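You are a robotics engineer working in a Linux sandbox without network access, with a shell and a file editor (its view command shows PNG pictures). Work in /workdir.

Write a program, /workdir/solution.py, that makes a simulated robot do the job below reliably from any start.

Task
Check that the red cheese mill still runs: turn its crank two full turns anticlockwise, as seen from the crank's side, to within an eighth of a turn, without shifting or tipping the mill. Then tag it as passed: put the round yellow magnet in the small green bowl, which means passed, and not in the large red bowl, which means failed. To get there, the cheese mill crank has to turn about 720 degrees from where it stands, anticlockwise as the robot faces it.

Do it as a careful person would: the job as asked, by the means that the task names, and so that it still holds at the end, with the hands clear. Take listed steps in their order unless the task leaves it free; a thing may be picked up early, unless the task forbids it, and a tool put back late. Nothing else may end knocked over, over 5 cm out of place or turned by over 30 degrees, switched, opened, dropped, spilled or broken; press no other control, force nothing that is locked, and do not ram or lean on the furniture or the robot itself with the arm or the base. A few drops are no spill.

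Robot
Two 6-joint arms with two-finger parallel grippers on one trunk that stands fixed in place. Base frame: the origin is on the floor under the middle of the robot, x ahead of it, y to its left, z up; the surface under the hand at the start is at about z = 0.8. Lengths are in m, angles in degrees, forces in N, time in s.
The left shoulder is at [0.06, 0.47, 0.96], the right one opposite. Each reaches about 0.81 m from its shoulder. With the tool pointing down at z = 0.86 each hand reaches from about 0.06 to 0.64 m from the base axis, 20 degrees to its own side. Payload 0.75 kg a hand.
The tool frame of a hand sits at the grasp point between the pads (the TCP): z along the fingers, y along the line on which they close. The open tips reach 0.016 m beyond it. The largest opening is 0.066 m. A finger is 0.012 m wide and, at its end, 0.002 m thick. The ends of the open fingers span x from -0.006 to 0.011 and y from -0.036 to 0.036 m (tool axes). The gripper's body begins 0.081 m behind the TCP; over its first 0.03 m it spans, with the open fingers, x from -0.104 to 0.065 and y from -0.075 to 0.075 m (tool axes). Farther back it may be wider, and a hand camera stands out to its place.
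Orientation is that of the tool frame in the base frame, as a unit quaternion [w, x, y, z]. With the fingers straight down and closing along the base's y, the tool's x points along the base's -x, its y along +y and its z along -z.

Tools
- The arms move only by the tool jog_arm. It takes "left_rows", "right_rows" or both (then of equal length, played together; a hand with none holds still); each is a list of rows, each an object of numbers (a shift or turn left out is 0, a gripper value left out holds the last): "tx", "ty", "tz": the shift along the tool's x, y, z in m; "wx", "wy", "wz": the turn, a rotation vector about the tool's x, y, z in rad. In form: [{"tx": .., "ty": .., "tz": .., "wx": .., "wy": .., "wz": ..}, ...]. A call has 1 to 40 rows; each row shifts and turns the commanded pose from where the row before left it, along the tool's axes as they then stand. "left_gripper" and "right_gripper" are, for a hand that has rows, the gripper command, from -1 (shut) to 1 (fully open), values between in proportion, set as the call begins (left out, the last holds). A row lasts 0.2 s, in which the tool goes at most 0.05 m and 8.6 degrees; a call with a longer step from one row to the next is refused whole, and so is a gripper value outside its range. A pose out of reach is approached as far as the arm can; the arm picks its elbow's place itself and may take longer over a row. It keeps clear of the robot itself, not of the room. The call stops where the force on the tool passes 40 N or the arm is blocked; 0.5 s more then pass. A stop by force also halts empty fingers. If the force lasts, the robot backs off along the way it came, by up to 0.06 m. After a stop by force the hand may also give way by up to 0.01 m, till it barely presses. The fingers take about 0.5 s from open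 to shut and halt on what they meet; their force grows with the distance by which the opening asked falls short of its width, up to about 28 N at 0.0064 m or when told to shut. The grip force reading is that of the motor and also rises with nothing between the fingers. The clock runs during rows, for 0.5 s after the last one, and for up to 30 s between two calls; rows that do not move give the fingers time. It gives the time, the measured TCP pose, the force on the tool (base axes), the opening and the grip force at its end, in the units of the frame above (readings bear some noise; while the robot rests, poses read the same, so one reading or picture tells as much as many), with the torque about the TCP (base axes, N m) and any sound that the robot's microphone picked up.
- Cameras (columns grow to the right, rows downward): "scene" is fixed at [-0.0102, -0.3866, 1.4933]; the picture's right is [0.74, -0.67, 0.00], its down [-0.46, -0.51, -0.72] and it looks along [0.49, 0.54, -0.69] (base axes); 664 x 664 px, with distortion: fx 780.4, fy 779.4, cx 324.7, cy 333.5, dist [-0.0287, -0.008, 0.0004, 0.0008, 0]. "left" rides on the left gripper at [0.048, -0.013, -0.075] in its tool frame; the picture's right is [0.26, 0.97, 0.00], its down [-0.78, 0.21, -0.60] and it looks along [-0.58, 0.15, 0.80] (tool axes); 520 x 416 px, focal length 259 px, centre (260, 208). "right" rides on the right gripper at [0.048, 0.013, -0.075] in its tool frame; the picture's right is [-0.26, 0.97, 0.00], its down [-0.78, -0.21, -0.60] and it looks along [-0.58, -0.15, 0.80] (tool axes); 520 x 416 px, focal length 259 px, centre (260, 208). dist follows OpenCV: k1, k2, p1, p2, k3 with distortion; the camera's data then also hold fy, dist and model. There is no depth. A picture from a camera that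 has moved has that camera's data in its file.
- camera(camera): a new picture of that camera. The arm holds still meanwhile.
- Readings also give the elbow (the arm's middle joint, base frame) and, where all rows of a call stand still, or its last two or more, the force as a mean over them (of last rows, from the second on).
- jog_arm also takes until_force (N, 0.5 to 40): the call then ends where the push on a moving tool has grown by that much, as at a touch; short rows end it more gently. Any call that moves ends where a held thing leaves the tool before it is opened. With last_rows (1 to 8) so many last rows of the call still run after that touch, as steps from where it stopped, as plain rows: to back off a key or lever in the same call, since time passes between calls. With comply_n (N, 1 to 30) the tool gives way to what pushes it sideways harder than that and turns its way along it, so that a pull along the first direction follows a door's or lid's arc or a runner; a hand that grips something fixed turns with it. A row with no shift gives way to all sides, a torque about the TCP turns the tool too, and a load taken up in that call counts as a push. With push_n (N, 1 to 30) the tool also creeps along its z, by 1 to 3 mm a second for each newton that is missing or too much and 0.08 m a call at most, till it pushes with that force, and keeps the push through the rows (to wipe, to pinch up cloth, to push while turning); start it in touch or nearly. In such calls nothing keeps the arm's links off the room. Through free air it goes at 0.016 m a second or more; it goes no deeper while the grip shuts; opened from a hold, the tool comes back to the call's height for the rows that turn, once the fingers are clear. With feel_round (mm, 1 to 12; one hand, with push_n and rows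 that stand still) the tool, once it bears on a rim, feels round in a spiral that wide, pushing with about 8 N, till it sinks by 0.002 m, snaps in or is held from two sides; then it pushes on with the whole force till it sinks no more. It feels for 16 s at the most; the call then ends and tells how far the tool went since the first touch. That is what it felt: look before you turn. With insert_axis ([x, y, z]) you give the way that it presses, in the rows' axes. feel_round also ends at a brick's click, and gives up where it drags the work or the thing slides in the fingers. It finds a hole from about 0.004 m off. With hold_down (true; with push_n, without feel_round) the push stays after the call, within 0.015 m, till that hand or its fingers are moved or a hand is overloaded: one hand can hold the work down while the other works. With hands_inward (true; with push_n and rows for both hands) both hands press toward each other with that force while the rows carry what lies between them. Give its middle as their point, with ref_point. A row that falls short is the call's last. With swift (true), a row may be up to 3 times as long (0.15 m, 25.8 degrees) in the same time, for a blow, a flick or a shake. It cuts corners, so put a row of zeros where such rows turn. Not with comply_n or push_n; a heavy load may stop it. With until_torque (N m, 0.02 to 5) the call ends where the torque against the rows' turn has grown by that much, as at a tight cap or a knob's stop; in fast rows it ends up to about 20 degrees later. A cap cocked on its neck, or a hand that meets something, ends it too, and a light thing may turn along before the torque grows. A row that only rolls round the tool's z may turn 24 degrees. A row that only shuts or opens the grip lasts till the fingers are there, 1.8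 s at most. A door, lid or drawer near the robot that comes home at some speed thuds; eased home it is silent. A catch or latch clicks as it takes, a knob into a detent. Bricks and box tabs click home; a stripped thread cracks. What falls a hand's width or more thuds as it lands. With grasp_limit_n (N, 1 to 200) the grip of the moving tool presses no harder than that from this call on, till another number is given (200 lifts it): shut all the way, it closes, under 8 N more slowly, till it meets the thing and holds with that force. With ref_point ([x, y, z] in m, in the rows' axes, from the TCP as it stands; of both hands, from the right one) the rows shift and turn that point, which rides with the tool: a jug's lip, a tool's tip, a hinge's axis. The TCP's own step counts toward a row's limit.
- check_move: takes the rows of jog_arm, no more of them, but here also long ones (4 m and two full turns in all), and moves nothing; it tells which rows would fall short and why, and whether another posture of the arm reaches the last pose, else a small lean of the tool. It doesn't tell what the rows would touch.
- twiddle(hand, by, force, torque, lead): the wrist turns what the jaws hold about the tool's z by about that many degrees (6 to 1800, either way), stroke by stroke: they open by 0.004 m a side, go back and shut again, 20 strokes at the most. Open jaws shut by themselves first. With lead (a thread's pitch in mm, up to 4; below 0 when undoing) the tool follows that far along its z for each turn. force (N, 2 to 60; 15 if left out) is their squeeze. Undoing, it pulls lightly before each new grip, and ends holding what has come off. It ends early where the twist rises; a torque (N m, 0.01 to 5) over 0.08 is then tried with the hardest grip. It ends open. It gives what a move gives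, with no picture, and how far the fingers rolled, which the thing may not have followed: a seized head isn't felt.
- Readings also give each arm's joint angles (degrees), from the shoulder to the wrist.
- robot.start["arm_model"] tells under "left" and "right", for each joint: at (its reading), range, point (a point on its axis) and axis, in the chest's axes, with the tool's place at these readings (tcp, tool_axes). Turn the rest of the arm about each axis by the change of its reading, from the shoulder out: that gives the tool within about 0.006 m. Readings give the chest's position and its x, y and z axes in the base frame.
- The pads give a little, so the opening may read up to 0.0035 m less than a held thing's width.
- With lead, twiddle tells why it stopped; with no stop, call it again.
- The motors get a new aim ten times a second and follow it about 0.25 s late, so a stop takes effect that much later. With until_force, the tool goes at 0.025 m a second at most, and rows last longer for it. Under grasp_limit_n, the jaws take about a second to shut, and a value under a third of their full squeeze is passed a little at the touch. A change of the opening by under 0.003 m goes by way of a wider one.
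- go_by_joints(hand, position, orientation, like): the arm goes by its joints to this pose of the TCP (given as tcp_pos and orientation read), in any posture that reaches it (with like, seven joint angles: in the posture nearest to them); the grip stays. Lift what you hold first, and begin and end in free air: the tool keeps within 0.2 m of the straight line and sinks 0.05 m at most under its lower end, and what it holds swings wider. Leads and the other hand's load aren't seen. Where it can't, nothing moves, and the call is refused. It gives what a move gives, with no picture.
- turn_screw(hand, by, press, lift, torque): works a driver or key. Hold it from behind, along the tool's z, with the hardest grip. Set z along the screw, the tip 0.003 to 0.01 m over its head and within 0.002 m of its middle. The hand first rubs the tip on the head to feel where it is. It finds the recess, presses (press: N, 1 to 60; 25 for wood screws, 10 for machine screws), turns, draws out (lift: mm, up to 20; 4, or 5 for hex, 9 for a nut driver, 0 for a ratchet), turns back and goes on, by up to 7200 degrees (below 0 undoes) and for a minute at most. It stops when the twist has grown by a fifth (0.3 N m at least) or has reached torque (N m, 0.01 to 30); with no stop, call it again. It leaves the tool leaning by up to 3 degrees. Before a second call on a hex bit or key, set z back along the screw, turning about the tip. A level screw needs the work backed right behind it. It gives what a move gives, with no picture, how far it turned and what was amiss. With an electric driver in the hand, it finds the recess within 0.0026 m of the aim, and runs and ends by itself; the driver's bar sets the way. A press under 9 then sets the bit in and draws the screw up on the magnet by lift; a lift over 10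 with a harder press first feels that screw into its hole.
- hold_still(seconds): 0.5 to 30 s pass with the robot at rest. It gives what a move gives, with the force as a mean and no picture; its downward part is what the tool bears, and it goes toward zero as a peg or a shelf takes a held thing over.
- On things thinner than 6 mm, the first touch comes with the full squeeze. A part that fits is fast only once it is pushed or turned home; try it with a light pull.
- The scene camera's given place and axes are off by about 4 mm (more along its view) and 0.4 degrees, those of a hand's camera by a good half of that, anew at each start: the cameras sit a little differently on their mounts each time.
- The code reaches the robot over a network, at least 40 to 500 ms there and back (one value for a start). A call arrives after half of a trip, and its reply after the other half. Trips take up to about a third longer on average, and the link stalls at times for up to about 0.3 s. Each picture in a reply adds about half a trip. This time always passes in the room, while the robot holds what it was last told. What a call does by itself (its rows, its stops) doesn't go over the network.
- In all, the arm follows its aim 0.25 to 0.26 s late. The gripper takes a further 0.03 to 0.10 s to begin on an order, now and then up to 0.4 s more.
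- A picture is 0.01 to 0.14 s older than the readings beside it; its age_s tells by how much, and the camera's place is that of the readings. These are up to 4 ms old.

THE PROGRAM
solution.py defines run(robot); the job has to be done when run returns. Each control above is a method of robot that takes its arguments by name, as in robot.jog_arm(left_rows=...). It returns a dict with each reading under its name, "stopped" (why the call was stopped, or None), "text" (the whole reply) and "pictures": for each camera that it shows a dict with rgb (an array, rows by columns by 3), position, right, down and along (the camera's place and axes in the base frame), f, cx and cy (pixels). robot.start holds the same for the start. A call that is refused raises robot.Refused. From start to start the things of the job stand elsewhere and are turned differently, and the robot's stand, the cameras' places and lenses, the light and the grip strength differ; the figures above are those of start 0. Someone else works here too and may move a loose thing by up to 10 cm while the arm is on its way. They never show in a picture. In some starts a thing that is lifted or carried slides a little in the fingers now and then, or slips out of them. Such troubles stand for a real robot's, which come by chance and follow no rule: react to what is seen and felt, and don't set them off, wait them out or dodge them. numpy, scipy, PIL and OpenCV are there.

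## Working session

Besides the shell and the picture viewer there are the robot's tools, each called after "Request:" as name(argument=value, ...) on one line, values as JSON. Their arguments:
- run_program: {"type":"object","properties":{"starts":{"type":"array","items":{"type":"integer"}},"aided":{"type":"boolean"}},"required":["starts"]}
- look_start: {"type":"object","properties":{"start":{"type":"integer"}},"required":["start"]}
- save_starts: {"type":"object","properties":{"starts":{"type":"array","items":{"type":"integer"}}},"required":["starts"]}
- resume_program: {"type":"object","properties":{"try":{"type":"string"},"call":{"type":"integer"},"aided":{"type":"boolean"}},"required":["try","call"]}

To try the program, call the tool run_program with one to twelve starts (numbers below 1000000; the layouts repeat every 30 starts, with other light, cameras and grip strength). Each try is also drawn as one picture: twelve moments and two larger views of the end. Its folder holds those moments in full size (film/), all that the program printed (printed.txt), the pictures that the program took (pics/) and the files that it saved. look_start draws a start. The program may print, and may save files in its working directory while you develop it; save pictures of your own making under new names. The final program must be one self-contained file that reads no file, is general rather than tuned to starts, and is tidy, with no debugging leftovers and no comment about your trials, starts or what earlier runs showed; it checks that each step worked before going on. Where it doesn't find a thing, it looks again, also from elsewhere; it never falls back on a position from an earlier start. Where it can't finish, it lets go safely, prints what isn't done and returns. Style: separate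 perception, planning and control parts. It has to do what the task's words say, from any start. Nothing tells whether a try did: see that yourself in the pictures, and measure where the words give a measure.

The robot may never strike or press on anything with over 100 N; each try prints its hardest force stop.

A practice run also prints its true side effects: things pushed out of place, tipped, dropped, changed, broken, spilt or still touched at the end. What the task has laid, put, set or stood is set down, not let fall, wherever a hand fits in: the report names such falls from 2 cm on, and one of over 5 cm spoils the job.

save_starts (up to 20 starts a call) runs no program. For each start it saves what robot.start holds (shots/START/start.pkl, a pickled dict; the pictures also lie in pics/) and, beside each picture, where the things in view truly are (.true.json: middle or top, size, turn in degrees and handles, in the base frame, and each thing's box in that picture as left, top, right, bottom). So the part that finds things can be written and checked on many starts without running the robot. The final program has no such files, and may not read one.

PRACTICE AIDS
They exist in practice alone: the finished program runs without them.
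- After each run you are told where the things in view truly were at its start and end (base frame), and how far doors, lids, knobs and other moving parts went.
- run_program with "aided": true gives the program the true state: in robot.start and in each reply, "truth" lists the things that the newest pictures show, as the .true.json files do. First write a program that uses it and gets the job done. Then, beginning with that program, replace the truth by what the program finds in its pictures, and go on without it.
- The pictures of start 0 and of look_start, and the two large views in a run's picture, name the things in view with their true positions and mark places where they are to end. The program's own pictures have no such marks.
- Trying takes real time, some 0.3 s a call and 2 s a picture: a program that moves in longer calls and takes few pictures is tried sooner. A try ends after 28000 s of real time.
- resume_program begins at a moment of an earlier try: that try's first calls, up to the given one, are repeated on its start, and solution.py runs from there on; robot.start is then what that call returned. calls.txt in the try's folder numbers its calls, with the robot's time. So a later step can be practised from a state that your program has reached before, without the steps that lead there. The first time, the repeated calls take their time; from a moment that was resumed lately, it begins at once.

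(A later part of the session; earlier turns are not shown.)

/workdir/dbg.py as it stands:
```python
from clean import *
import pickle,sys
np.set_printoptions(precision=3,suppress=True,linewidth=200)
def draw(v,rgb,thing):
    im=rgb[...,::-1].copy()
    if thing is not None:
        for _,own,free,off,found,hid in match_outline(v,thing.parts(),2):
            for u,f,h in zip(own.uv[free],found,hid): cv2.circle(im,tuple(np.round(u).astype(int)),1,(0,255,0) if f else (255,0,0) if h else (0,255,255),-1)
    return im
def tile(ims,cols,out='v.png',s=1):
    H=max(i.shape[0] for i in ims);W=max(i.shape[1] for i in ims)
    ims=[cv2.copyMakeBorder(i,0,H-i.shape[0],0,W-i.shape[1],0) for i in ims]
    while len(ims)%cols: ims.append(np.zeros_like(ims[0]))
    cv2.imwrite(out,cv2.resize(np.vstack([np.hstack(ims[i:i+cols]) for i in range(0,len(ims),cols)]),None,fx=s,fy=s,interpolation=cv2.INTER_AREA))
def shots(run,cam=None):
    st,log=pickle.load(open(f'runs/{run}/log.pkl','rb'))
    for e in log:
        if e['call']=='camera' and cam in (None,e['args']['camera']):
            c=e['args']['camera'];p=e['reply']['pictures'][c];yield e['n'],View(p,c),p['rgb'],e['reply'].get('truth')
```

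Request:
run_program(starts=[318,319,320,322,324,325,304,305,308,312], aided=false)

```text
start 318: the program ran to its end; ended at 252 s after 126 calls; force stops 0; side effects: none; picture: runs/037_start318/film.png
truly, at the start (base frame, m): cheese mill crank middle [0.482, 0.1, 0.9], turned to -0.0 degrees (shut 0.0, open 360.0); fridge magnet middle [0.363, -0.169, 0.804], turned -59.0 degrees; ramekin middle [0.493, -0.231, 0.821], turned 54.0 degrees; rotary cheese mill middle [0.56, 0.094, 0.923], turned -180.0 degrees; mixing bowl middle [0.54, -0.439, 0.836], turned 90.0 degrees
truly, at the end (base frame, m): cheese mill crank middle [0.482, 0.1, 0.9], turned to 721.3 degrees (shut 0.0, open 360.0); fridge magnet middle [0.498, -0.231, 0.808], turned -28.0 degrees; ramekin middle [0.493, -0.231, 0.821], turned 55.0 degrees
truly, parts that move: cheese mill crank turns from 0 (shut) to 360 (open) degrees: -0 at the start, -0 to 721.3 on the way, 721.3 at the end; dog walking cupboard door turns from 0 (shut) to 88 (open) degrees: 0 at the start, 0 to 0 on the way, 0 at the end
Done: the crank has turned 724 degrees and the magnet lies in the green bowl.

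start 319: the program ran to its end; ended at 215 s after 124 calls; force stops 0; side effects: none; picture: runs/037_start319/film.png
truly, at the start (base frame, m): cheese mill crank middle [0.482, 0.15, 0.9], turned to -0.0 degrees (shut 0.0, open 360.0); fridge magnet middle [0.422, -0.193, 0.804], turned 127.0 degrees; ramekin middle [0.615, -0.043, 0.821], turned -11.0 degrees; rotary cheese mill middle [0.56, 0.144, 0.923], turned 180.0 degrees
truly, at the end (base frame, m): cheese mill crank middle [0.482, 0.147, 0.9], turned to 723.7 degrees (shut 0.0, open 360.0); fridge magnet middle [0.617, -0.039, 0.808], turned -179.0 degrees; ramekin middle [0.615, -0.042, 0.821], turned -9.0 degrees; rotary cheese mill middle [0.56, 0.143, 0.923], turned 180.0 degrees
truly, parts that move: cheese mill crank turns from 0 (shut) to 360 (open) degrees: -0 at the start, -0 to 723.7 on the way, 723.7 at the end
Done: the crank has turned 724 degrees and the magnet lies in the green bowl.

start 320: the program ran to its end; ended at 210 s after 122 calls; force stops 0; side effects: none; picture: runs/037_start320/film.png
truly, at the start (base frame, m): cheese mill crank middle [0.532, 0.15, 0.9], turned to -0.0 degrees (shut 0.0, open 360.0); fridge magnet middle [0.445, -0.255, 0.804], turned -136.0 degrees; ramekin middle [0.466, -0.067, 0.821], turned -60.0 degrees; rotary cheese mill middle [0.61, 0.144, 0.923], turned 180.0 degrees; mixing bowl middle [0.59, -0.342, 0.836], turned 90.0 degrees
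truly, at the end (base frame, m): cheese mill crank middle [0.531, 0.153, 0.9], turned to 718.6 degrees (shut 0.0, open 360.0); fridge magnet middle [0.466, -0.065, 0.808], turned -95.0 degrees; ramekin middle [0.466, -0.067, 0.821], turned -60.0 degrees
truly, parts that move: cheese mill crank turns from 0 (shut) to 360 (open) degrees: -0 at the start, -0 to 718.6 on the way, 718.6 at the end; dog walking cupboard door turns from 0 (shut) to 88 (open) degrees: 0 at the start, 0 to 0 on the way, 0 at the end
Done: the crank has turned 722 degrees and the magnet lies in the green bowl.

start 322: the program ran to its end; ended at 209 s after 128 calls; force stops 0; side effects: none; picture: runs/037_start322/film.png
truly, at the start (base frame, m): cheese mill crank middle [0.482, 0.2, 0.9], turned to -0.0 degrees (shut 0.0, open 360.0); fridge magnet middle [0.453, -0.123, 0.804], turned -14.0 degrees; ramekin middle [0.581, -0.056, 0.821], turned 19.0 degrees; rotary cheese mill middle [0.56, 0.194, 0.923], turned 180.0 degrees; mixing bowl middle [0.609, -0.23, 0.836], turned 90.0 degrees
truly, at the end (base frame, m): cheese mill crank middle [0.48, 0.206, 0.9], turned to 722.6 degrees (shut 0.0, open 360.0); fridge magnet middle [0.586, -0.059, 0.808], turned -62.0 degrees; ramekin middle [0.582, -0.058, 0.821], turned 14.0 degrees; rotary cheese mill middle [0.557, 0.194, 0.923], turned 174.0 degrees
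truly, parts that move: cheese mill crank turns from 0 (shut) to 360 (open) degrees: -0 at the start, -0 to 722.6 on the way, 722.6 at the end
Done: the crank has turned 722 degrees and the magnet lies in the green bowl.

start 324: the program ran to its end; ended at 227 s after 133 calls; force stops 0; side effects: none; picture: runs/037_start324/film.png
truly, at the start (base frame, m): cheese mill crank middle [0.432, 0.1, 0.9], turned to -0.0 degrees (shut 0.0, open 360.0); fridge magnet middle [0.307, 0.018, 0.804], turned -33.0 degrees; ramekin middle [0.42, -0.083, 0.821], turned -44.0 degrees; mixing bowl middle [0.49, -0.257, 0.836], turned 90.0 degrees; rotary cheese mill middle [0.51, 0.094, 0.923], turned 180.0 degrees
truly, at the end (base frame, m): cheese mill crank middle [0.432, 0.097, 0.9], turned to 724.4 degrees (shut 0.0, open 360.0); fridge magnet middle [0.422, -0.077, 0.808], turned -3.0 degrees; ramekin middle [0.419, -0.083, 0.821], turned -44.0 degrees; mixing bowl middle [0.49, -0.257, 0.836], turned 90.0 degrees; rotary cheese mill middle [0.51, 0.094, 0.923], turned 179.0 degrees
truly, parts that move: cheese mill crank turns from 0 (shut) to 360 (open) degrees: -0 at the start, -0 to 724.4 on the way, 724.4 at the end; dog walking cupboard door turns from 0 (shut) to 88 (open) degrees: 0 at the start, 0 to 0 on the way, 0 at the end
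Done: the crank has turned 723 degrees and the magnet lies in the green bowl.

start 325: the program ran to its end; ended at 229 s after 118 calls; force stops 0; side effects: none; picture: runs/037_start325/film.png
truly, at the start (base frame, m): cheese mill crank middle [0.532, 0.15, 0.9], turned to -0.0 degrees (shut 0.0, open 360.0); fridge magnet middle [0.406, -0.111, 0.804], turned 134.0 degrees; ramekin middle [0.504, -0.016, 0.821], turned -7.0 degrees; rotary cheese mill middle [0.61, 0.144, 0.923], turned 180.0 degrees; mixing bowl middle [0.536, -0.28, 0.836], turned 90.0 degrees
truly, at the end (base frame, m): cheese mill crank middle [0.532, 0.149, 0.9], turned to 722.9 degrees (shut 0.0, open 360.0); fridge magnet middle [0.503, -0.011, 0.808], turned -172.0 degrees; ramekin middle [0.502, -0.014, 0.821], turned -7.0 degrees; mixing bowl middle [0.536, -0.28, 0.836], turned 90.0 degrees
truly, parts that move: cheese mill crank turns from 0 (shut) to 360 (open) degrees: -0 at the start, -0 to 722.9 on the way, 722.9 at the end; dog walking cupboard door turns from 0 (shut) to 88 (open) degrees: 0 at the start, 0 to 0 on the way, 0 at the end
Done: the crank has turned 721 degrees and the magnet lies in the green bowl.

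start 304: the program ran to its end; ended at 255 s after 137 calls; force stops 0; side effects: none; picture: runs/037_start304/film.png
truly, at the start (base frame, m): cheese mill crank middle [0.482, 0.15, 0.9], turned to -0.0 degrees (shut 0.0, open 360.0); fridge magnet middle [0.515, -0.231, 0.804], turned -8.0 degrees; ramekin middle [0.579, -0.139, 0.821], turned 2.0 degrees; rotary cheese mill middle [0.56, 0.144, 0.923], turned -180.0 degrees; mixing bowl middle [0.54, -0.435, 0.836], turned 90.0 degrees
truly, at the end (base frame, m): cheese mill crank middle [0.48, 0.153, 0.9], turned to 722.1 degrees (shut 0.0, open 360.0); fridge magnet middle [0.583, -0.139, 0.808], turned 177.0 degrees; ramekin middle [0.579, -0.139, 0.821], turned 2.0 degrees; rotary cheese mill middle [0.558, 0.143, 0.923], turned 176.0 degrees
truly, parts that move: cheese mill crank turns from 0 (shut) to 360 (open) degrees: -0 at the start, -0 to 722.1 on the way, 722.1 at the end
Done: the crank has turned 722 degrees and the magnet lies in the green bowl.

start 305: the program ran to its end; ended at 242 s after 124 calls; force stops 0; side effects: none; picture: runs/037_start305/film.png
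truly, at the start (base frame, m): cheese mill crank middle [0.532, 0.15, 0.9], turned to -0.0 degrees (shut 0.0, open 360.0); fridge magnet middle [0.438, -0.01, 0.804], turned 157.0 degrees; ramekin middle [0.585, -0.004, 0.821], turned 78.0 degrees; rotary cheese mill middle [0.61, 0.144, 0.923], turned 180.0 degrees
truly, at the end (base frame, m): cheese mill crank middle [0.532, 0.147, 0.9], turned to 724.1 degrees (shut 0.0, open 360.0); fridge magnet middle [0.587, -0.002, 0.808], turned 177.0 degrees; ramekin middle [0.586, -0.005, 0.821], turned 75.0 degrees
truly, parts that move: cheese mill crank turns from 0 (shut) to 360 (open) degrees: -0 at the start, -0 to 724.1 on the way, 724.1 at the end; dog walking cupboard door turns from 0 (shut) to 88 (open) degrees: 0 at the start, 0 to 0 on the way, 0 at the end
Done: the crank has turned 724 degrees and the magnet lies in the green bowl.

start 308: the program ran to its end; ended at 219 s after 121 calls; force stops 0; side effects: none; picture: runs/037_start308/film.png
truly, at the start (base frame, m): cheese mill crank middle [0.482, 0.1, 0.9], turned to -0.0 degrees (shut 0.0, open 360.0); fridge magnet middle [0.419, -0.276, 0.804], turned -32.0 degrees; ramekin middle [0.62, -0.217, 0.821], turned -50.0 degrees; rotary cheese mill middle [0.56, 0.094, 0.923], turned 180.0 degrees; mixing bowl middle [0.54, -0.402, 0.836], turned 90.0 degrees
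truly, at the end (base frame, m): cheese mill crank middle [0.482, 0.101, 0.9], turned to 718.7 degrees (shut 0.0, open 360.0); fridge magnet middle [0.636, -0.219, 0.813], turned 126.0 degrees; ramekin middle [0.621, -0.217, 0.821], turned -50.0 degrees; mixing bowl middle [0.54, -0.402, 0.836], turned 90.0 degrees
truly, parts that move: cheese mill crank turns from 0 (shut) to 360 (open) degrees: -0 at the start, -0 to 718.7 on the way, 718.7 at the end
Done: the crank has turned 721 degrees and the magnet lies in the green bowl.

start 312: the program ran to its end; ended at 267 s after 128 calls; force stops 0; side effects: none; picture: runs/037_start312/film.png
truly, at the start (base frame, m): cheese mill crank middle [0.432, 0.2, 0.9], turned to -0.0 degrees (shut 0.0, open 360.0); fridge magnet middle [0.398, 0.128, 0.804], turned -147.0 degrees; ramekin middle [0.35, -0.017, 0.821], turned 70.0 degrees; rotary cheese mill middle [0.51, 0.194, 0.923], turned 180.0 degrees; mixing bowl middle [0.49, -0.175, 0.836], turned 90.0 degrees
truly, at the end (base frame, m): cheese mill crank middle [0.432, 0.199, 0.9], turned to 721.8 degrees (shut 0.0, open 360.0); fridge magnet middle [0.349, -0.026, 0.808], turned -73.0 degrees; ramekin middle [0.348, -0.02, 0.821], turned 68.0 degrees; rotary cheese mill middle [0.51, 0.193, 0.923], turned 179.0 degrees; mixing bowl middle [0.49, -0.175, 0.836], turned 90.0 degrees
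truly, parts that move: cheese mill crank turns from 0 (shut) to 360 (open) degrees: -0 at the start, -0 to 721.8 on the way, 721.8 at the end; dog walking cupboard door turns from 0 (shut) to 88 (open) degrees: 0 at the start, 0 to 0 on the way, 0 at the end
Done: the crank has turned 720 degrees and the magnet lies in the green bowl.
```

View /workdir/runs/037_start308/film.png

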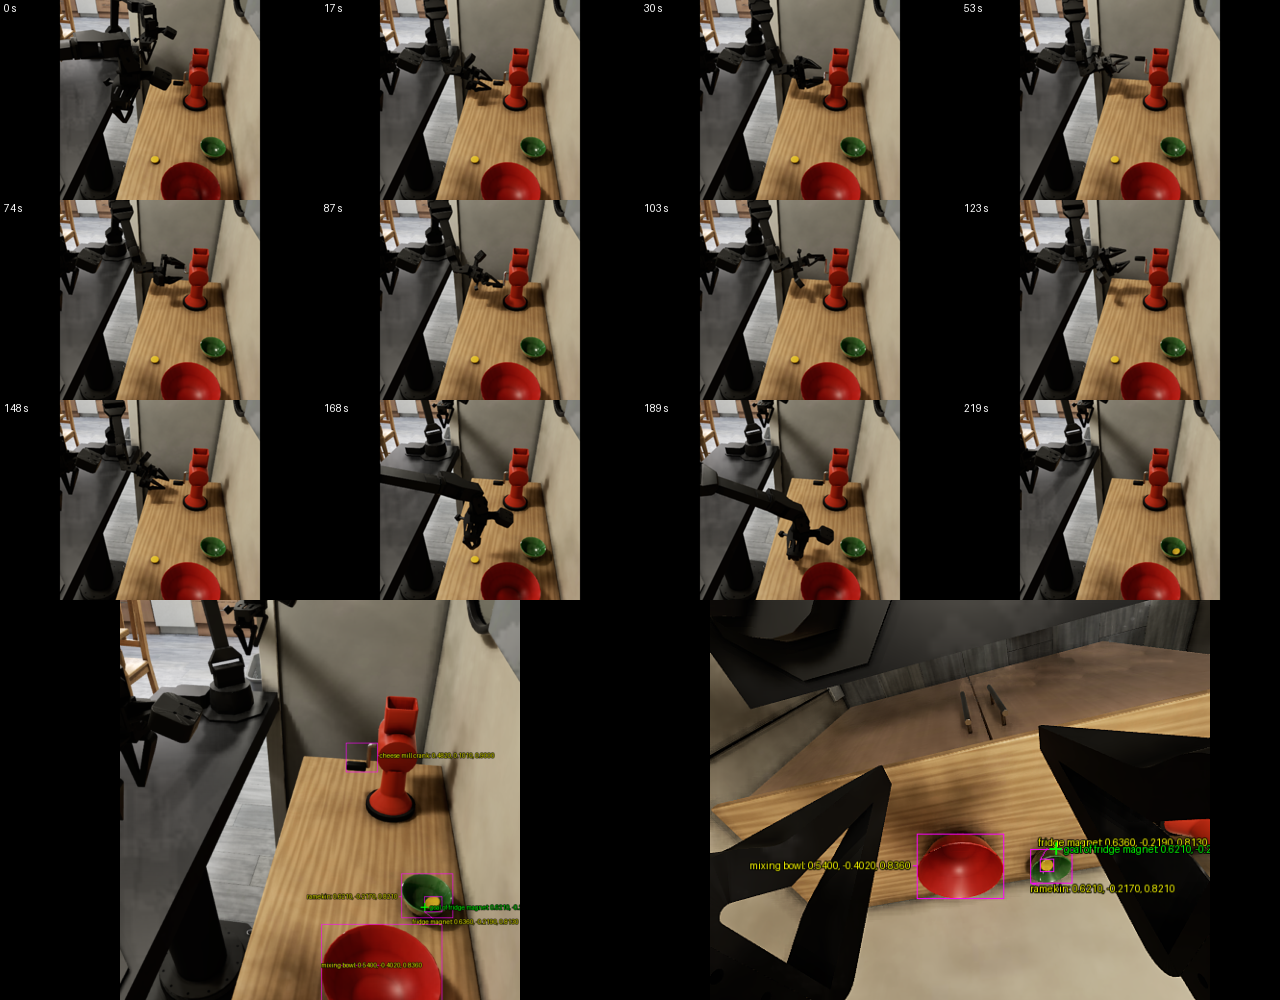

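View /workdir/runs/037_start322/film.png

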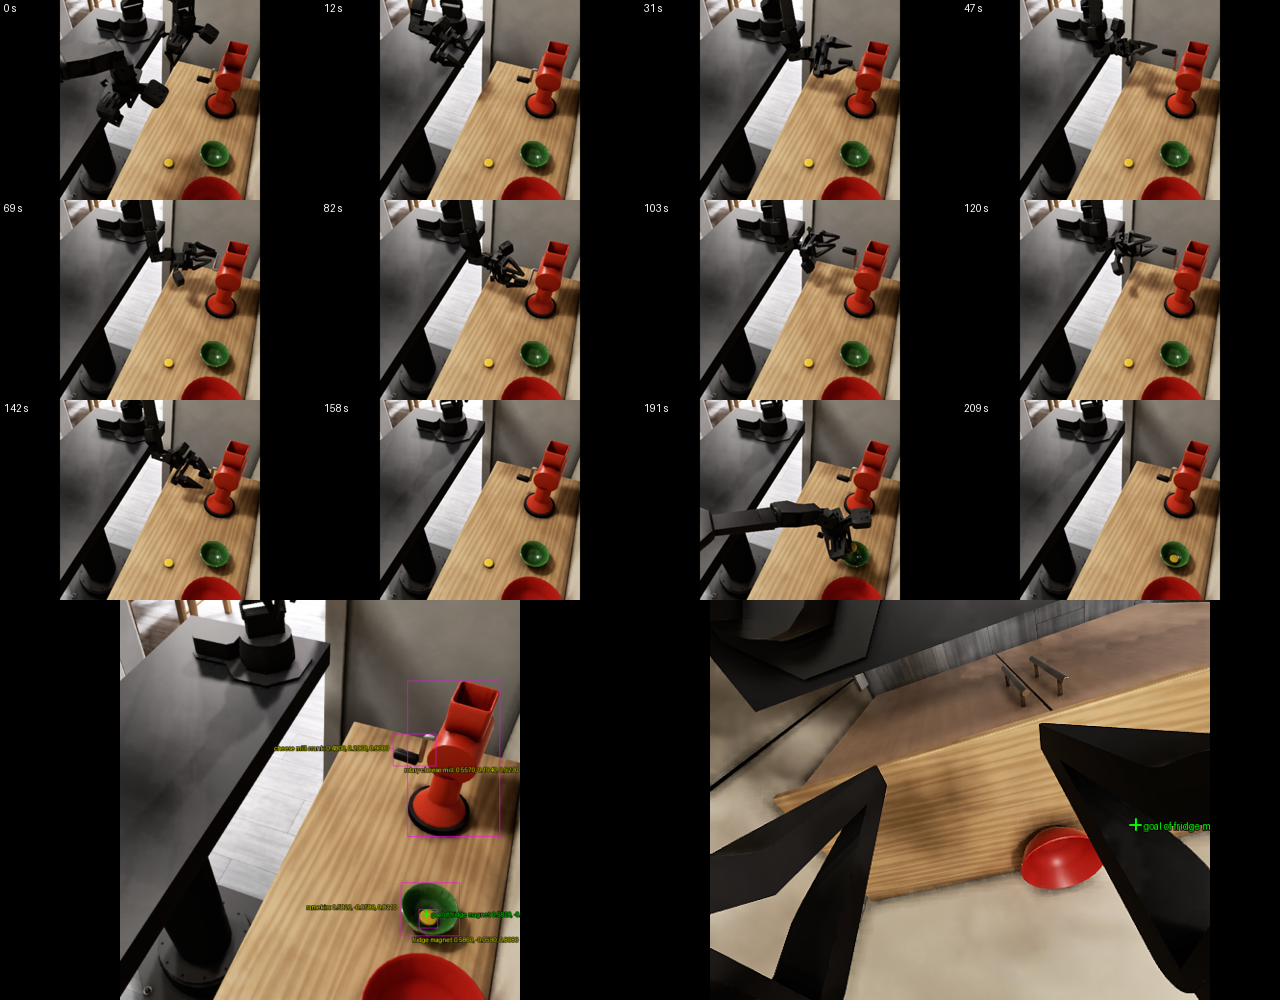

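```bash
cd /workdir && cat t24.py; ls runs/037_start308 runs/037_start308/pics | tail -22; tail -25 runs/037_start308/calls.txt | cut -c1-170
```

```text
from dbg import *
import json
run=sys.argv[1];ims=[]
for n in sys.argv[2:]:
    im=cv2.imread(f'runs/{run}/pics/{n}.png');d=json.load(open(f'runs/{run}/pics/{n}.json'));d['rgb']=im[...,::-1]
    v=View(d,n.split('_')[1]);g=find_round(v,GreenBowl)
    print(n,'camera',np.round(d['position'],3),'green',g and g.p)
    cv2.putText(im,n,(5,20),0,0.7,(255,255,255),2);ims.append(im)
tile(ims,3,s=0.8)
111_left.json
111_left.png
115_scene.json
115_scene.png
119_right.json
119_right.png
121_right.json
121_right.png
123_right.json
123_right.png
125_right.json
125_right.png
129_right.json
129_right.png
136_right.json
136_right.png
138_right.json
138_right.png
141_right.json
141_right.png
146_right.json
146_right.png
97 170.6 s jog_arm
98 170.7 s camera
99 172.5 s jog_arm
100 172.6 s camera
101 174.2 s jog_arm
102 174.3 s camera
103 175.9 s jog_arm
104 178.5 s jog_arm
105 178.7 s camera
106 184.9 s jog_arm
107 186.2 s jog_arm
108 187.5 s jog_arm
109 188.9 s jog_arm
110 197.0 s jog_arm
111 197.2 s camera
112 199.0 s jog_arm
113 199.1 s camera
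114 201.1 s jog_arm
115 201.3 s camera
116 203.9 s jog_arm
117 206.2 s jog_arm
118 209.9 s jog_arm
119 210.0 s camera
120 217.7 s jog_arm
121 219.2 s jog_arm
```

Request:
run_program(starts=[330,331,332,333,336,337,339,340,341,343], aided=false)

```text
start 330: the program ran to its end; ended at 253 s after 124 calls; force stops 0; side effects: none; picture: runs/038_start330/film.png
truly, at the start (base frame, m): cheese mill crank middle [0.432, 0.15, 0.9], turned to -0.0 degrees (shut 0.0, open 360.0); fridge magnet middle [0.404, -0.176, 0.804], turned 76.0 degrees; ramekin middle [0.494, -0.135, 0.821], turned 176.0 degrees; rotary cheese mill middle [0.51, 0.144, 0.923], turned 180.0 degrees; mixing bowl middle [0.49, -0.374, 0.836], turned 90.0 degrees
truly, at the end (base frame, m): cheese mill crank middle [0.431, 0.148, 0.9], turned to 724.4 degrees (shut 0.0, open 360.0); fridge magnet middle [0.5, -0.144, 0.808], turned -123.0 degrees; ramekin middle [0.497, -0.142, 0.821], turned 173.0 degrees; rotary cheese mill middle [0.509, 0.144, 0.923], turned 179.0 degrees; mixing bowl middle [0.49, -0.374, 0.836], turned 90.0 degrees
truly, parts that move: cheese mill crank turns from 0 (shut) to 360 (open) degrees: -0 at the start, -0 to 724.4 on the way, 724.4 at the end
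Done: the crank has turned 719 degrees and the magnet lies in the green bowl.

start 331: the program ran to its end; ended at 239 s after 132 calls; force stops 0; side effects: none; picture: runs/038_start331/film.png
truly, at the start (base frame, m): cheese mill crank middle [0.482, 0.15, 0.9], turned to -0.0 degrees (shut 0.0, open 360.0); fridge magnet middle [0.403, -0.227, 0.804], turned -14.0 degrees; ramekin middle [0.52, -0.109, 0.821], turned 98.0 degrees; rotary cheese mill middle [0.56, 0.144, 0.923], turned 180.0 degrees; mixing bowl middle [0.54, -0.37, 0.836], turned 90.0 degrees
truly, at the end (base frame, m): cheese mill crank middle [0.481, 0.153, 0.9], turned to 720.7 degrees (shut 0.0, open 360.0); fridge magnet middle [0.52, -0.104, 0.808], turned 47.0 degrees; ramekin middle [0.519, -0.108, 0.821], turned 99.0 degrees; rotary cheese mill middle [0.559, 0.144, 0.923], turned 177.0 degrees; mixing bowl middle [0.54, -0.37, 0.836], turned 90.0 degrees
truly, parts that move: cheese mill crank turns from 0 (shut) to 360 (open) degrees: -0 at the start, -0 to 720.7 on the way, 720.7 at the end
Done: the crank has turned 723 degrees and the magnet lies in the green bowl.

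start 332: the program ran to its end; ended at 210 s after 116 calls; force stops 0; side effects: none; picture: runs/038_start332/film.png
truly, at the start (base frame, m): cheese mill crank middle [0.432, 0.15, 0.9], turned to -0.0 degrees (shut 0.0, open 360.0); fridge magnet middle [0.344, -0.059, 0.804], turned 55.0 degrees; ramekin middle [0.505, -0.034, 0.821], turned 42.0 degrees; rotary cheese mill middle [0.51, 0.144, 0.923], turned 180.0 degrees; mixing bowl middle [0.563, -0.28, 0.836], turned 90.0 degrees
truly, at the end (base frame, m): cheese mill crank middle [0.432, 0.147, 0.9], turned to 723.5 degrees (shut 0.0, open 360.0); fridge magnet middle [0.505, -0.033, 0.808], turned 93.0 degrees; ramekin middle [0.506, -0.035, 0.821], turned 40.0 degrees; rotary cheese mill middle [0.51, 0.143, 0.923], turned 180.0 degrees
truly, parts that move: cheese mill crank turns from 0 (shut) to 360 (open) degrees: -0 at the start, -0 to 723.5 on the way, 723.5 at the end; dog walking cupboard door turns from 0 (shut) to 88 (open) degrees: 0 at the start, 0 to 0 on the way, 0 at the end
Done: the crank has turned 722 degrees and the magnet lies in the green bowl.

start 333: the program ran to its end; ended at 228 s after 120 calls; force stops 0; side effects: none; picture: runs/038_start333/film.png
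truly, at the start (base frame, m): cheese mill crank middle [0.432, 0.15, 0.9], turned to -0.0 degrees (shut 0.0, open 360.0); fridge magnet middle [0.436, -0.083, 0.804], turned -51.0 degrees; ramekin middle [0.607, -0.106, 0.821], turned -18.0 degrees; rotary cheese mill middle [0.51, 0.144, 0.923], turned -180.0 degrees; mixing bowl middle [0.56, -0.28, 0.836], turned 90.0 degrees
truly, at the end (base frame, m): cheese mill crank middle [0.432, 0.155, 0.9], turned to 715.6 degrees (shut 0.0, open 360.0); fridge magnet middle [0.61, -0.104, 0.808], turned 145.0 degrees; ramekin middle [0.606, -0.106, 0.821], turned -18.0 degrees; rotary cheese mill middle [0.51, 0.144, 0.923], turned 180.0 degrees
truly, parts that move: cheese mill crank turns from 0 (shut) to 360 (open) degrees: -0 at the start, -0 to 715.6 on the way, 715.6 at the end; dog walking cupboard door turns from 0 (shut) to 88 (open) degrees: 0 at the start, 0 to 0 on the way, 0 at the end
Done: the crank has turned 717 degrees and the magnet lies in the green bowl.

start 336: the program ran to its end; ended at 270 s after 127 calls; force stops 0; side effects: none; picture: runs/038_start336/film.png
truly, at the start (base frame, m): cheese mill crank middle [0.482, 0.15, 0.9], turned to -0.0 degrees (shut 0.0, open 360.0); fridge magnet middle [0.381, -0.183, 0.804], turned -12.0 degrees; ramekin middle [0.536, -0.079, 0.821], turned 98.0 degrees; rotary cheese mill middle [0.56, 0.144, 0.923], turned -180.0 degrees; mixing bowl middle [0.54, -0.324, 0.836], turned 90.0 degrees
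truly, at the end (base frame, m): cheese mill crank middle [0.482, 0.146, 0.9], turned to 725.8 degrees (shut 0.0, open 360.0); fridge magnet middle [0.54, -0.074, 0.808], turned 50.0 degrees; ramekin middle [0.538, -0.079, 0.821], turned 97.0 degrees; rotary cheese mill middle [0.56, 0.144, 0.923], turned 180.0 degrees; mixing bowl middle [0.54, -0.324, 0.836], turned 90.0 degrees
truly, parts that move: cheese mill crank turns from 0 (shut) to 360 (open) degrees: -0 at the start, -0 to 725.8 on the way, 725.8 at the end
Done: the crank has turned 724 degrees and the magnet lies in the green bowl.

start 337: the program ran to its end; ended at 230 s after 119 calls; force stops 0; side effects: none; picture: runs/038_start337/film.png
truly, at the start (base frame, m): cheese mill crank middle [0.532, 0.1, 0.9], turned to -0.0 degrees (shut 0.0, open 360.0); fridge magnet middle [0.407, -0.303, 0.804], turned -76.0 degrees; ramekin middle [0.665, -0.254, 0.821], turned -134.0 degrees; rotary cheese mill middle [0.61, 0.094, 0.923], turned 180.0 degrees; mixing bowl middle [0.59, -0.509, 0.836], turned 90.0 degrees
truly, at the end (base frame, m): cheese mill crank middle [0.532, 0.108, 0.9], turned to 710.1 degrees (shut 0.0, open 360.0); fridge magnet middle [0.67, -0.258, 0.808], turned 112.0 degrees; ramekin middle [0.665, -0.254, 0.821], turned -134.0 degrees
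truly, parts that move: cheese mill crank turns from 0 (shut) to 360 (open) degrees: -0 at the start, -0 to 710.1 on the way, 710.1 at the end
Done: the crank has turned 719 degrees and the magnet lies in the green bowl.

start 339: the program ran to its end; ended at 217 s after 122 calls; force stops 0; side effects: none; picture: runs/038_start339/film.png
truly, at the start (base frame, m): cheese mill crank middle [0.432, 0.15, 0.9], turned to -0.0 degrees (shut 0.0, open 360.0); fridge magnet middle [0.352, -0.261, 0.804], turned 92.0 degrees; ramekin middle [0.443, -0.217, 0.821], turned 79.0 degrees; rotary cheese mill middle [0.51, 0.144, 0.923], turned 180.0 degrees; mixing bowl middle [0.49, -0.455, 0.836], turned 90.0 degrees
truly, at the end (base frame, m): cheese mill crank middle [0.432, 0.154, 0.9], turned to 716.0 degrees (shut 0.0, open 360.0); fridge magnet middle [0.434, -0.223, 0.808], turned 118.0 degrees; ramekin middle [0.438, -0.221, 0.821], turned 70.0 degrees; rotary cheese mill middle [0.51, 0.144, 0.923], turned 180.0 degrees; mixing bowl middle [0.49, -0.455, 0.836], turned 90.0 degrees
truly, parts that move: cheese mill crank turns from 0 (shut) to 360 (open) degrees: -0 at the start, -0 to 716 on the way, 716 at the end
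Done: the crank has turned 716 degrees and the magnet lies in the green bowl.

start 340: the program ran to its end; ended at 222 s after 124 calls; force stops 0; side effects: none; picture: runs/038_start340/film.png
truly, at the start (base frame, m): cheese mill crank middle [0.482, 0.15, 0.9], turned to -0.0 degrees (shut 0.0, open 360.0); fridge magnet middle [0.384, -0.279, 0.804], turned 19.0 degrees; ramekin middle [0.569, -0.166, 0.821], turned -41.0 degrees; rotary cheese mill middle [0.56, 0.144, 0.923], turned 180.0 degrees; mixing bowl middle [0.54, -0.435, 0.836], turned 90.0 degrees
truly, at the end (base frame, m): cheese mill crank middle [0.482, 0.153, 0.9], turned to 716.1 degrees (shut 0.0, open 360.0); fridge magnet middle [0.571, -0.169, 0.808], turned -127.0 degrees; ramekin middle [0.569, -0.167, 0.821], turned -45.0 degrees; rotary cheese mill middle [0.56, 0.144, 0.923], turned 180.0 degrees
truly, parts that move: cheese mill crank turns from 0 (shut) to 360 (open) degrees: -0 at the start, -0 to 716.1 on the way, 716.1 at the end; spares cupboard door turns from 0 (shut) to 88 (open) degrees: 0 at the start, 0 to 0 on the way, 0 at the end
Done: the crank has turned 716 degrees and the magnet lies in the green bowl.

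start 341: the program ran to its end; ended at 264 s after 130 calls; force stops 0; side effects: none; picture: runs/038_start341/film.png
truly, at the start (base frame, m): cheese mill crank middle [0.432, 0.2, 0.9], turned to -0.0 degrees (shut 0.0, open 360.0); fridge magnet middle [0.29, -0.085, 0.804], turned -146.0 degrees; ramekin middle [0.528, 0.035, 0.821], turned -25.0 degrees; mixing bowl middle [0.49, -0.169, 0.836], turned 90.0 degrees; rotary cheese mill middle [0.51, 0.194, 0.923], turned 180.0 degrees
truly, at the end (base frame, m): cheese mill crank middle [0.432, 0.196, 0.9], turned to 725.2 degrees (shut 0.0, open 360.0); fridge magnet middle [0.543, 0.031, 0.814], turned 40.0 degrees; ramekin middle [0.528, 0.034, 0.821], turned -26.0 degrees; rotary cheese mill middle [0.51, 0.194, 0.923], turned 180.0 degrees; mixing bowl middle [0.49, -0.169, 0.836], turned 90.0 degrees
truly, parts that move: cheese mill crank turns from 0 (shut) to 360 (open) degrees: -0 at the start, -0 to 725.2 on the way, 725.2 at the end; dog walking cupboard door turns from 0 (shut) to 88 (open) degrees: 0 at the start, 0 to 0 on the way, 0 at the end
Done: the crank has turned 719 degrees and the magnet lies in the green bowl.

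start 343: the program ran to its end; ended at 259 s after 135 calls; force stops 0; side effects: none; picture: runs/038_start343/film.png
truly, at the start (base frame, m): cheese mill crank middle [0.432, 0.15, 0.9], turned to -0.0 degrees (shut 0.0, open 360.0); fridge magnet middle [0.346, -0.173, 0.804], turned 129.0 degrees; ramekin middle [0.508, -0.074, 0.821], turned -37.0 degrees; rotary cheese mill middle [0.51, 0.144, 0.923], turned -180.0 degrees; mixing bowl middle [0.56, -0.28, 0.836], turned 90.0 degrees
truly, at the end (base frame, m): cheese mill crank middle [0.432, 0.151, 0.9], turned to 719.2 degrees (shut 0.0, open 360.0); fridge magnet middle [0.509, -0.075, 0.808], turned 164.0 degrees; ramekin middle [0.508, -0.074, 0.821], turned -37.0 degrees; rotary cheese mill middle [0.51, 0.144, 0.923], turned 180.0 degrees
truly, parts that move: cheese mill crank turns from 0 (shut) to 360 (open) degrees: -0 at the start, -0 to 719.2 on the way, 719.2 at the end; dog walking cupboard door turns from 0 (shut) to 88 (open) degrees: 0 at the start, 0 to 0 on the way, 0 at the end
Done: the crank has turned 720 degrees and the magnet lies in the green bowl.
```

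Request:
run_program(starts=[374,375,376,377,381,383,386,387,388,389], aided=false)

```text
start 374: the program ran to its end; ended at 232 s after 135 calls; force stops 0; side effects: none; picture: runs/039_start374/film.png
truly, at the start (base frame, m): cheese mill crank middle [0.532, 0.15, 0.9], turned to -0.0 degrees (shut 0.0, open 360.0); fridge magnet middle [0.487, -0.14, 0.804], turned 39.0 degrees; ramekin middle [0.681, -0.155, 0.821], turned 108.0 degrees; rotary cheese mill middle [0.61, 0.144, 0.923], turned 180.0 degrees; mixing bowl middle [0.59, -0.327, 0.836], turned 90.0 degrees
truly, at the end (base frame, m): cheese mill crank middle [0.532, 0.146, 0.9], turned to 724.8 degrees (shut 0.0, open 360.0); fridge magnet middle [0.686, -0.156, 0.808], turned 58.0 degrees; ramekin middle [0.681, -0.155, 0.821], turned 107.0 degrees
truly, parts that move: cheese mill crank turns from 0 (shut) to 360 (open) degrees: -0 at the start, -0 to 724.8 on the way, 724.8 at the end
Done: the crank has turned 722 degrees and the magnet lies in the green bowl.

start 375: the program ran to its end; ended at 262 s after 144 calls; force stops 0; side effects: none; picture: runs/039_start375/film.png
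truly, at the start (base frame, m): cheese mill crank middle [0.432, 0.15, 0.9], turned to -0.0 degrees (shut 0.0, open 360.0); fridge magnet middle [0.349, -0.152, 0.804], turned 173.0 degrees; ramekin middle [0.454, -0.021, 0.821], turned -174.0 degrees; rotary cheese mill middle [0.51, 0.144, 0.923], turned -180.0 degrees; mixing bowl middle [0.455, -0.28, 0.836], turned 90.0 degrees
truly, at the end (base frame, m): cheese mill crank middle [0.431, 0.148, 0.9], turned to 725.7 degrees (shut 0.0, open 360.0); fridge magnet middle [0.459, -0.02, 0.808], turned -15.0 degrees; ramekin middle [0.454, -0.021, 0.821], turned -174.0 degrees; mixing bowl middle [0.455, -0.28, 0.836], turned 90.0 degrees; rotary cheese mill middle [0.509, 0.144, 0.923], turned 178.0 degrees
truly, parts that move: cheese mill crank turns from 0 (shut) to 360 (open) degrees: -0 at the start, -0 to 725.7 on the way, 725.7 at the end; dog walking cupboard door turns from 0 (shut) to 88 (open) degrees: 0 at the start, 0 to 0 on the way, 0 at the end
Done: the crank has turned 726 degrees and the magnet lies in the green bowl.

start 376: the program ran to its end; ended at 256 s after 129 calls; force stops 0; side effects: none; picture: runs/039_start376/film.png
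truly, at the start (base frame, m): cheese mill crank middle [0.482, 0.15, 0.9], turned to -0.0 degrees (shut 0.0, open 360.0); fridge magnet middle [0.5, -0.234, 0.804], turned 115.0 degrees; ramekin middle [0.489, -0.112, 0.821], turned -109.0 degrees; rotary cheese mill middle [0.56, 0.144, 0.923], turned -180.0 degrees; mixing bowl middle [0.54, -0.454, 0.836], turned 90.0 degrees
truly, at the end (base frame, m): cheese mill crank middle [0.482, 0.149, 0.9], turned to 721.7 degrees (shut 0.0, open 360.0); fridge magnet middle [0.489, -0.102, 0.808], turned 125.0 degrees; ramekin middle [0.486, -0.109, 0.821], turned -110.0 degrees; rotary cheese mill middle [0.56, 0.144, 0.923], turned 180.0 degrees; mixing bowl middle [0.54, -0.454, 0.836], turned 90.0 degrees
truly, parts that move: cheese mill crank turns from 0 (shut) to 360 (open) degrees: -0 at the start, -0 to 721.7 on the way, 721.7 at the end
Done: the crank has turned 718 degrees and the magnet lies in the green bowl.

start 377: the program ran to its end; ended at 240 s after 140 calls; force stops 0; side effects: none; picture: runs/039_start377/film.png
truly, at the start (base frame, m): cheese mill crank middle [0.432, 0.2, 0.9], turned to -0.0 degrees (shut 0.0, open 360.0); fridge magnet middle [0.434, 0.01, 0.804], turned 30.0 degrees; ramekin middle [0.591, 0.026, 0.821], turned -136.0 degrees; rotary cheese mill middle [0.51, 0.194, 0.923], turned 180.0 degrees; mixing bowl middle [0.564, -0.23, 0.836], turned 90.0 degrees
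truly, at the end (base frame, m): cheese mill crank middle [0.432, 0.199, 0.9], turned to 721.8 degrees (shut 0.0, open 360.0); fridge magnet middle [0.584, 0.025, 0.808], turned 163.0 degrees; ramekin middle [0.591, 0.026, 0.821], turned -136.0 degrees; rotary cheese mill middle [0.51, 0.193, 0.923], turned 180.0 degrees
truly, parts that move: cheese mill crank turns from 0 (shut) to 360 (open) degrees: -0 at the start, -0 to 721.8 on the way, 721.8 at the end
Done: the crank has turned 719 degrees and the magnet lies in the green bowl.

start 381: the program ran to its end; ended at 213 s after 121 calls; force stops 0; side effects: none; picture: runs/039_start381/film.png
truly, at the start (base frame, m): cheese mill crank middle [0.482, 0.15, 0.9], turned to -0.0 degrees (shut 0.0, open 360.0); fridge magnet middle [0.396, -0.112, 0.804], turned 142.0 degrees; ramekin middle [0.62, -0.066, 0.821], turned -89.0 degrees; mixing bowl middle [0.54, -0.235, 0.836], turned 90.0 degrees; rotary cheese mill middle [0.56, 0.144, 0.923], turned 180.0 degrees
truly, at the end (base frame, m): cheese mill crank middle [0.482, 0.152, 0.9], turned to 717.8 degrees (shut 0.0, open 360.0); fridge magnet middle [0.624, -0.072, 0.808], turned -37.0 degrees; ramekin middle [0.62, -0.068, 0.821], turned -93.0 degrees; rotary cheese mill middle [0.56, 0.144, 0.923], turned 180.0 degrees
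truly, parts that move: cheese mill crank turns from 0 (shut) to 360 (open) degrees: -0 at the start, -0 to 717.8 on the way, 717.8 at the end; dog walking cupboard door turns from 0 (shut) to 88 (open) degrees: 0 at the start, 0 to 0 on the way, 0 at the end
Done: the crank has turned 715 degrees and the magnet lies in the green bowl.

start 383: the program ran to its end; ended at 207 s after 122 calls; force stops 0; side effects: none; picture: runs/039_start383/film.png
truly, at the start (base frame, m): cheese mill crank middle [0.482, 0.15, 0.9], turned to -0.0 degrees (shut 0.0, open 360.0); fridge magnet middle [0.416, -0.147, 0.804], turned -115.0 degrees; ramekin middle [0.484, -0.027, 0.821], turned -167.0 degrees; rotary cheese mill middle [0.56, 0.144, 0.923], turned 180.0 degrees; mixing bowl middle [0.54, -0.211, 0.836], turned 90.0 degrees
truly, at the end (base frame, m): cheese mill crank middle [0.482, 0.15, 0.9], turned to 720.6 degrees (shut 0.0, open 360.0); fridge magnet middle [0.488, -0.026, 0.808], turned -88.0 degrees; ramekin middle [0.484, -0.027, 0.821], turned -167.0 degrees; rotary cheese mill middle [0.56, 0.143, 0.923], turned 180.0 degrees
truly, parts that move: cheese mill crank turns from 0 (shut) to 360 (open) degrees: -0 at the start, -0 to 720.6 on the way, 720.6 at the end
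Done: the crank has turned 721 degrees and the magnet lies in the green bowl.

start 386: the program ran to its end; ended at 234 s after 114 calls; force stops 0; side effects: none; picture: runs/039_start386/film.png
truly, at the start (base frame, m): cheese mill crank middle [0.432, 0.15, 0.9], turned to -0.0 degrees (shut 0.0, open 360.0); fridge magnet middle [0.43, -0.064, 0.804], turned -179.0 degrees; ramekin middle [0.537, -0.091, 0.821], turned -54.0 degrees; rotary cheese mill middle [0.51, 0.144, 0.923], turned 180.0 degrees; mixing bowl middle [0.554, -0.28, 0.836], turned 90.0 degrees
truly, at the end (base frame, m): cheese mill crank middle [0.432, 0.149, 0.9], turned to 721.1 degrees (shut 0.0, open 360.0); fridge magnet middle [0.544, -0.091, 0.808], turned -11.0 degrees; ramekin middle [0.538, -0.09, 0.821], turned -52.0 degrees; rotary cheese mill middle [0.51, 0.143, 0.923], turned 180.0 degrees; mixing bowl middle [0.554, -0.28, 0.836], turned 90.0 degrees
truly, parts that move: cheese mill crank turns from 0 (shut) to 360 (open) degrees: -0 at the start, -0 to 721.1 on the way, 721.1 at the end; dog walking cupboard door turns from 0 (shut) to 88 (open) degrees: 0 at the start, 0 to 0 on the way, 0 at the end
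Done: the crank has turned 720 degrees and the magnet lies in the green bowl.

start 387: the program ran to its end; ended at 249 s after 127 calls; force stops 0; side effects: none; picture: runs/039_start387/film.png
truly, at the start (base frame, m): cheese mill crank middle [0.482, 0.15, 0.9], turned to -0.0 degrees (shut 0.0, open 360.0); fridge magnet middle [0.376, -0.058, 0.804], turned 113.0 degrees; ramekin middle [0.566, -0.077, 0.821], turned 32.0 degrees; rotary cheese mill middle [0.56, 0.144, 0.923], turned 180.0 degrees; mixing bowl middle [0.54, -0.334, 0.836], turned 90.0 degrees
truly, at the end (base frame, m): cheese mill crank middle [0.482, 0.142, 0.9], turned to 729.6 degrees (shut 0.0, open 360.0); fridge magnet middle [0.571, -0.079, 0.808], turned -51.0 degrees; ramekin middle [0.566, -0.079, 0.821], turned 32.0 degrees; rotary cheese mill middle [0.56, 0.143, 0.923], turned 180.0 degrees; mixing bowl middle [0.54, -0.334, 0.836], turned 90.0 degrees
truly, parts that move: cheese mill crank turns from 0 (shut) to 360 (open) degrees: -0 at the start, -0 to 729.6 on the way, 729.6 at the end; dog walking cupboard door turns from 0 (shut) to 88 (open) degrees: 0 at the start, 0 to 0 on the way, 0 at the end
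Done: the crank has turned 722 degrees and the magnet lies in the green bowl.

start 388: the program ran to its end; ended at 256 s after 122 calls; force stops 0; side effects: none; picture: runs/039_start388/film.png
truly, at the start (base frame, m): cheese mill crank middle [0.482, 0.15, 0.9], turned to -0.0 degrees (shut 0.0, open 360.0); fridge magnet middle [0.405, -0.056, 0.804], turned -150.0 degrees; ramekin middle [0.538, -0.082, 0.821], turned 9.0 degrees; rotary cheese mill middle [0.56, 0.144, 0.923], turned 180.0 degrees; mixing bowl middle [0.588, -0.28, 0.836], turned 90.0 degrees
truly, at the end (base frame, m): cheese mill crank middle [0.482, 0.157, 0.9], turned to 712.1 degrees (shut 0.0, open 360.0); fridge magnet middle [0.541, -0.077, 0.808], turned -110.0 degrees; ramekin middle [0.537, -0.082, 0.821], turned 8.0 degrees; rotary cheese mill middle [0.56, 0.144, 0.923], turned 180.0 degrees
truly, parts that move: cheese mill crank turns from 0 (shut) to 360 (open) degrees: -0 at the start, -0 to 712.1 on the way, 712.1 at the end
Done: the crank has turned 719 degrees and the magnet lies in the green bowl.

start 389: the program ran to its end; ended at 261 s after 134 calls; force stops 0; side effects: none; picture: runs/039_start389/film.png
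truly, at the start (base frame, m): cheese mill crank middle [0.532, 0.15, 0.9], turned to -0.0 degrees (shut 0.0, open 360.0); fridge magnet middle [0.419, -0.214, 0.804], turned -160.0 degrees; ramekin middle [0.595, -0.099, 0.821], turned -100.0 degrees; rotary cheese mill middle [0.61, 0.144, 0.923], turned -180.0 degrees; mixing bowl middle [0.59, -0.441, 0.836], turned 90.0 degrees
truly, at the end (base frame, m): cheese mill crank middle [0.532, 0.152, 0.9], turned to 718.9 degrees (shut 0.0, open 360.0); fridge magnet middle [0.599, -0.095, 0.808], turned 2.0 degrees; ramekin middle [0.595, -0.1, 0.821], turned -102.0 degrees
truly, parts that move: cheese mill crank turns from 0 (shut) to 360 (open) degrees: -0 at the start, -0 to 718.9 on the way, 718.9 at the end
Done: the crank has turned 718 degrees and the magnet lies in the green bowl.
```

```bash
cd /workdir && md5sum solution.py final_v2.py && for d in runs/037_* runs/038_* runs/039_*; do echo "$d scene=$(ls $d/pics | grep -c 'scene.png') right=$(ls $d/pics | grep -c 'right.png') left=$(ls $d/pics | grep -c 'left.png') $(cat $d/printed.txt | grep -vc '^Done')"; done; ls runs/039_start375; cut -d' ' -f4- runs/03[789]_*/calls.txt | sort | uniq -c
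```

```text
6db4f7fdb47ac02923673992d01903f1  solution.py
6db4f7fdb47ac02923673992d01903f1  final_v2.py
runs/037_start304 scene=2 right=12 left=46 0
runs/037_start305 scene=2 right=10 left=43 0
runs/037_start308 scene=2 right=10 left=41 0
runs/037_start312 scene=2 right=1 left=52 0
runs/037_start318 scene=2 right=11 left=42 0
runs/037_start319 scene=2 right=13 left=40 0
runs/037_start320 scene=2 right=9 left=43 0
runs/037_start322 scene=2 right=9 left=45 0
runs/037_start324 scene=2 right=9 left=48 0
runs/037_start325 scene=2 right=9 left=41 0
runs/038_start330 scene=2 right=10 left=43 0
runs/038_start331 scene=2 right=11 left=45 0
runs/038_start332 scene=2 right=9 left=40 0
runs/038_start333 scene=2 right=9 left=42 0
runs/038_start336 scene=2 right=9 left=45 0
runs/038_start337 scene=2 right=10 left=40 0
runs/038_start339 scene=2 right=11 left=41 0
runs/038_start340 scene=2 right=11 left=42 0
runs/038_start341 scene=2 right=1 left=53 0
runs/038_start343 scene=2 right=14 left=43 0
runs/039_start374 scene=2 right=11 left=46 0
runs/039_start375 scene=2 right=13 left=47 0
runs/039_start376 scene=3 right=11 left=44 0
runs/039_start377 scene=3 right=16 left=42 0
runs/039_start381 scene=2 right=9 left=42 0
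runs/039_start383 scene=2 right=9 left=43 0
runs/039_start386 scene=2 right=9 left=39 0
runs/039_start387 scene=2 right=12 left=41 0
runs/039_start388 scene=2 right=11 left=41 0
runs/039_start389 scene=2 right=9 left=47 0
calls.txt
film
film.png
pics
printed.txt
solution.py
   1577 camera
     60 go_by_joints
   2161 jog_arm
```

```bash
cd /workdir && cat > t27.py <<'E'
import sys,glob,cv2,numpy as np,os
run=sys.argv[1]
fs=sorted(f for f in glob.glob(f'runs/{run}/pics/*.png') if 'left' not in f and not os.path.basename(f).startswith('000'))
ims=[]
for f in fs:
    im=cv2.resize(cv2.imread(f),(325,260));cv2.putText(im,os.path.basename(f)[:-4],(5,18),0,0.6,(255,255,255),2);ims.append(im)
while len(ims)%4: ims.append(np.zeros_like(ims[0]))
cv2.imwrite(sys.argv[2],np.vstack([np.hstack(ims[i:i+4]) for i in range(0,len(ims),4)]))
E
python3 t27.py 039_start376 v.png; python3 t27.py 039_start377 v2.png; tail -42 runs/039_start376/calls.txt | tr '\n' ';'; echo; tail -52 runs/039_start377/calls.txt | tr '\n' ';'
```

```text
88 173.7 s jog_arm;89 174.0 s camera;90 176.9 s jog_arm;91 177.2 s camera;92 178.9 s jog_arm;93 182.1 s jog_arm;94 182.4 s camera;95 185.5 s jog_arm;96 185.8 s camera;97 188.2 s jog_arm;98 192.7 s go_by_joints;99 193.0 s camera;100 198.2 s jog_arm;101 204.1 s jog_arm;102 204.4 s camera;103 207.5 s jog_arm;104 207.8 s camera;105 208.5 s camera;106 212.4 s jog_arm;107 212.7 s camera;108 215.8 s jog_arm;109 216.1 s camera;110 218.2 s jog_arm;111 218.5 s camera;112 220.4 s jog_arm;113 223.2 s jog_arm;114 223.5 s camera;115 226.9 s jog_arm;116 228.3 s jog_arm;117 229.9 s jog_arm;118 234.2 s jog_arm;119 234.5 s camera;120 236.7 s jog_arm;121 237.0 s camera;122 239.1 s jog_arm;123 239.3 s camera;124 242.2 s jog_arm;125 243.7 s jog_arm;126 247.5 s jog_arm;127 247.8 s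 camera;128 253.8 s jog_arm;129 255.4 s jog_arm;
89 148.3 s jog_arm;90 148.4 s camera;91 150.7 s jog_arm;92 150.8 s camera;93 152.8 s jog_arm;94 157.1 s go_by_joints;95 157.2 s camera;96 162.8 s jog_arm;97 162.9 s camera;98 166.4 s jog_arm;99 166.5 s camera;100 171.2 s jog_arm;101 171.2 s camera;102 176.0 s jog_arm;103 180.9 s jog_arm;104 180.9 s camera;105 184.4 s jog_arm;106 184.5 s camera;107 186.4 s jog_arm;108 186.5 s camera;109 188.1 s jog_arm;110 190.6 s jog_arm;111 190.8 s camera;112 192.3 s jog_arm;113 193.1 s jog_arm;114 195.7 s jog_arm;115 198.3 s jog_arm;116 198.4 s camera;117 204.2 s jog_arm;118 205.4 s jog_arm;119 206.9 s jog_arm;120 210.6 s jog_arm;121 210.7 s camera;122 212.5 s jog_arm;123 212.6 s camera;124 214.7 s jog_arm;125 214.8 s camera;126 216.2 s jog_arm;127 216.3 s camera;128 218.3 s jog_arm;129 218.4 s camera;130 219.5 s jog_arm;131 219.6 s camera;132 222.1 s jog_arm;133 224.3 s jog_arm;134 227.3 s jog_arm;135 227.4 s camera;136 233.8 s jog_arm;137 236.1 s jog_arm;138 236.2 s camera;139 238.7 s jog_arm;140 239.9 s jog_arm;
```

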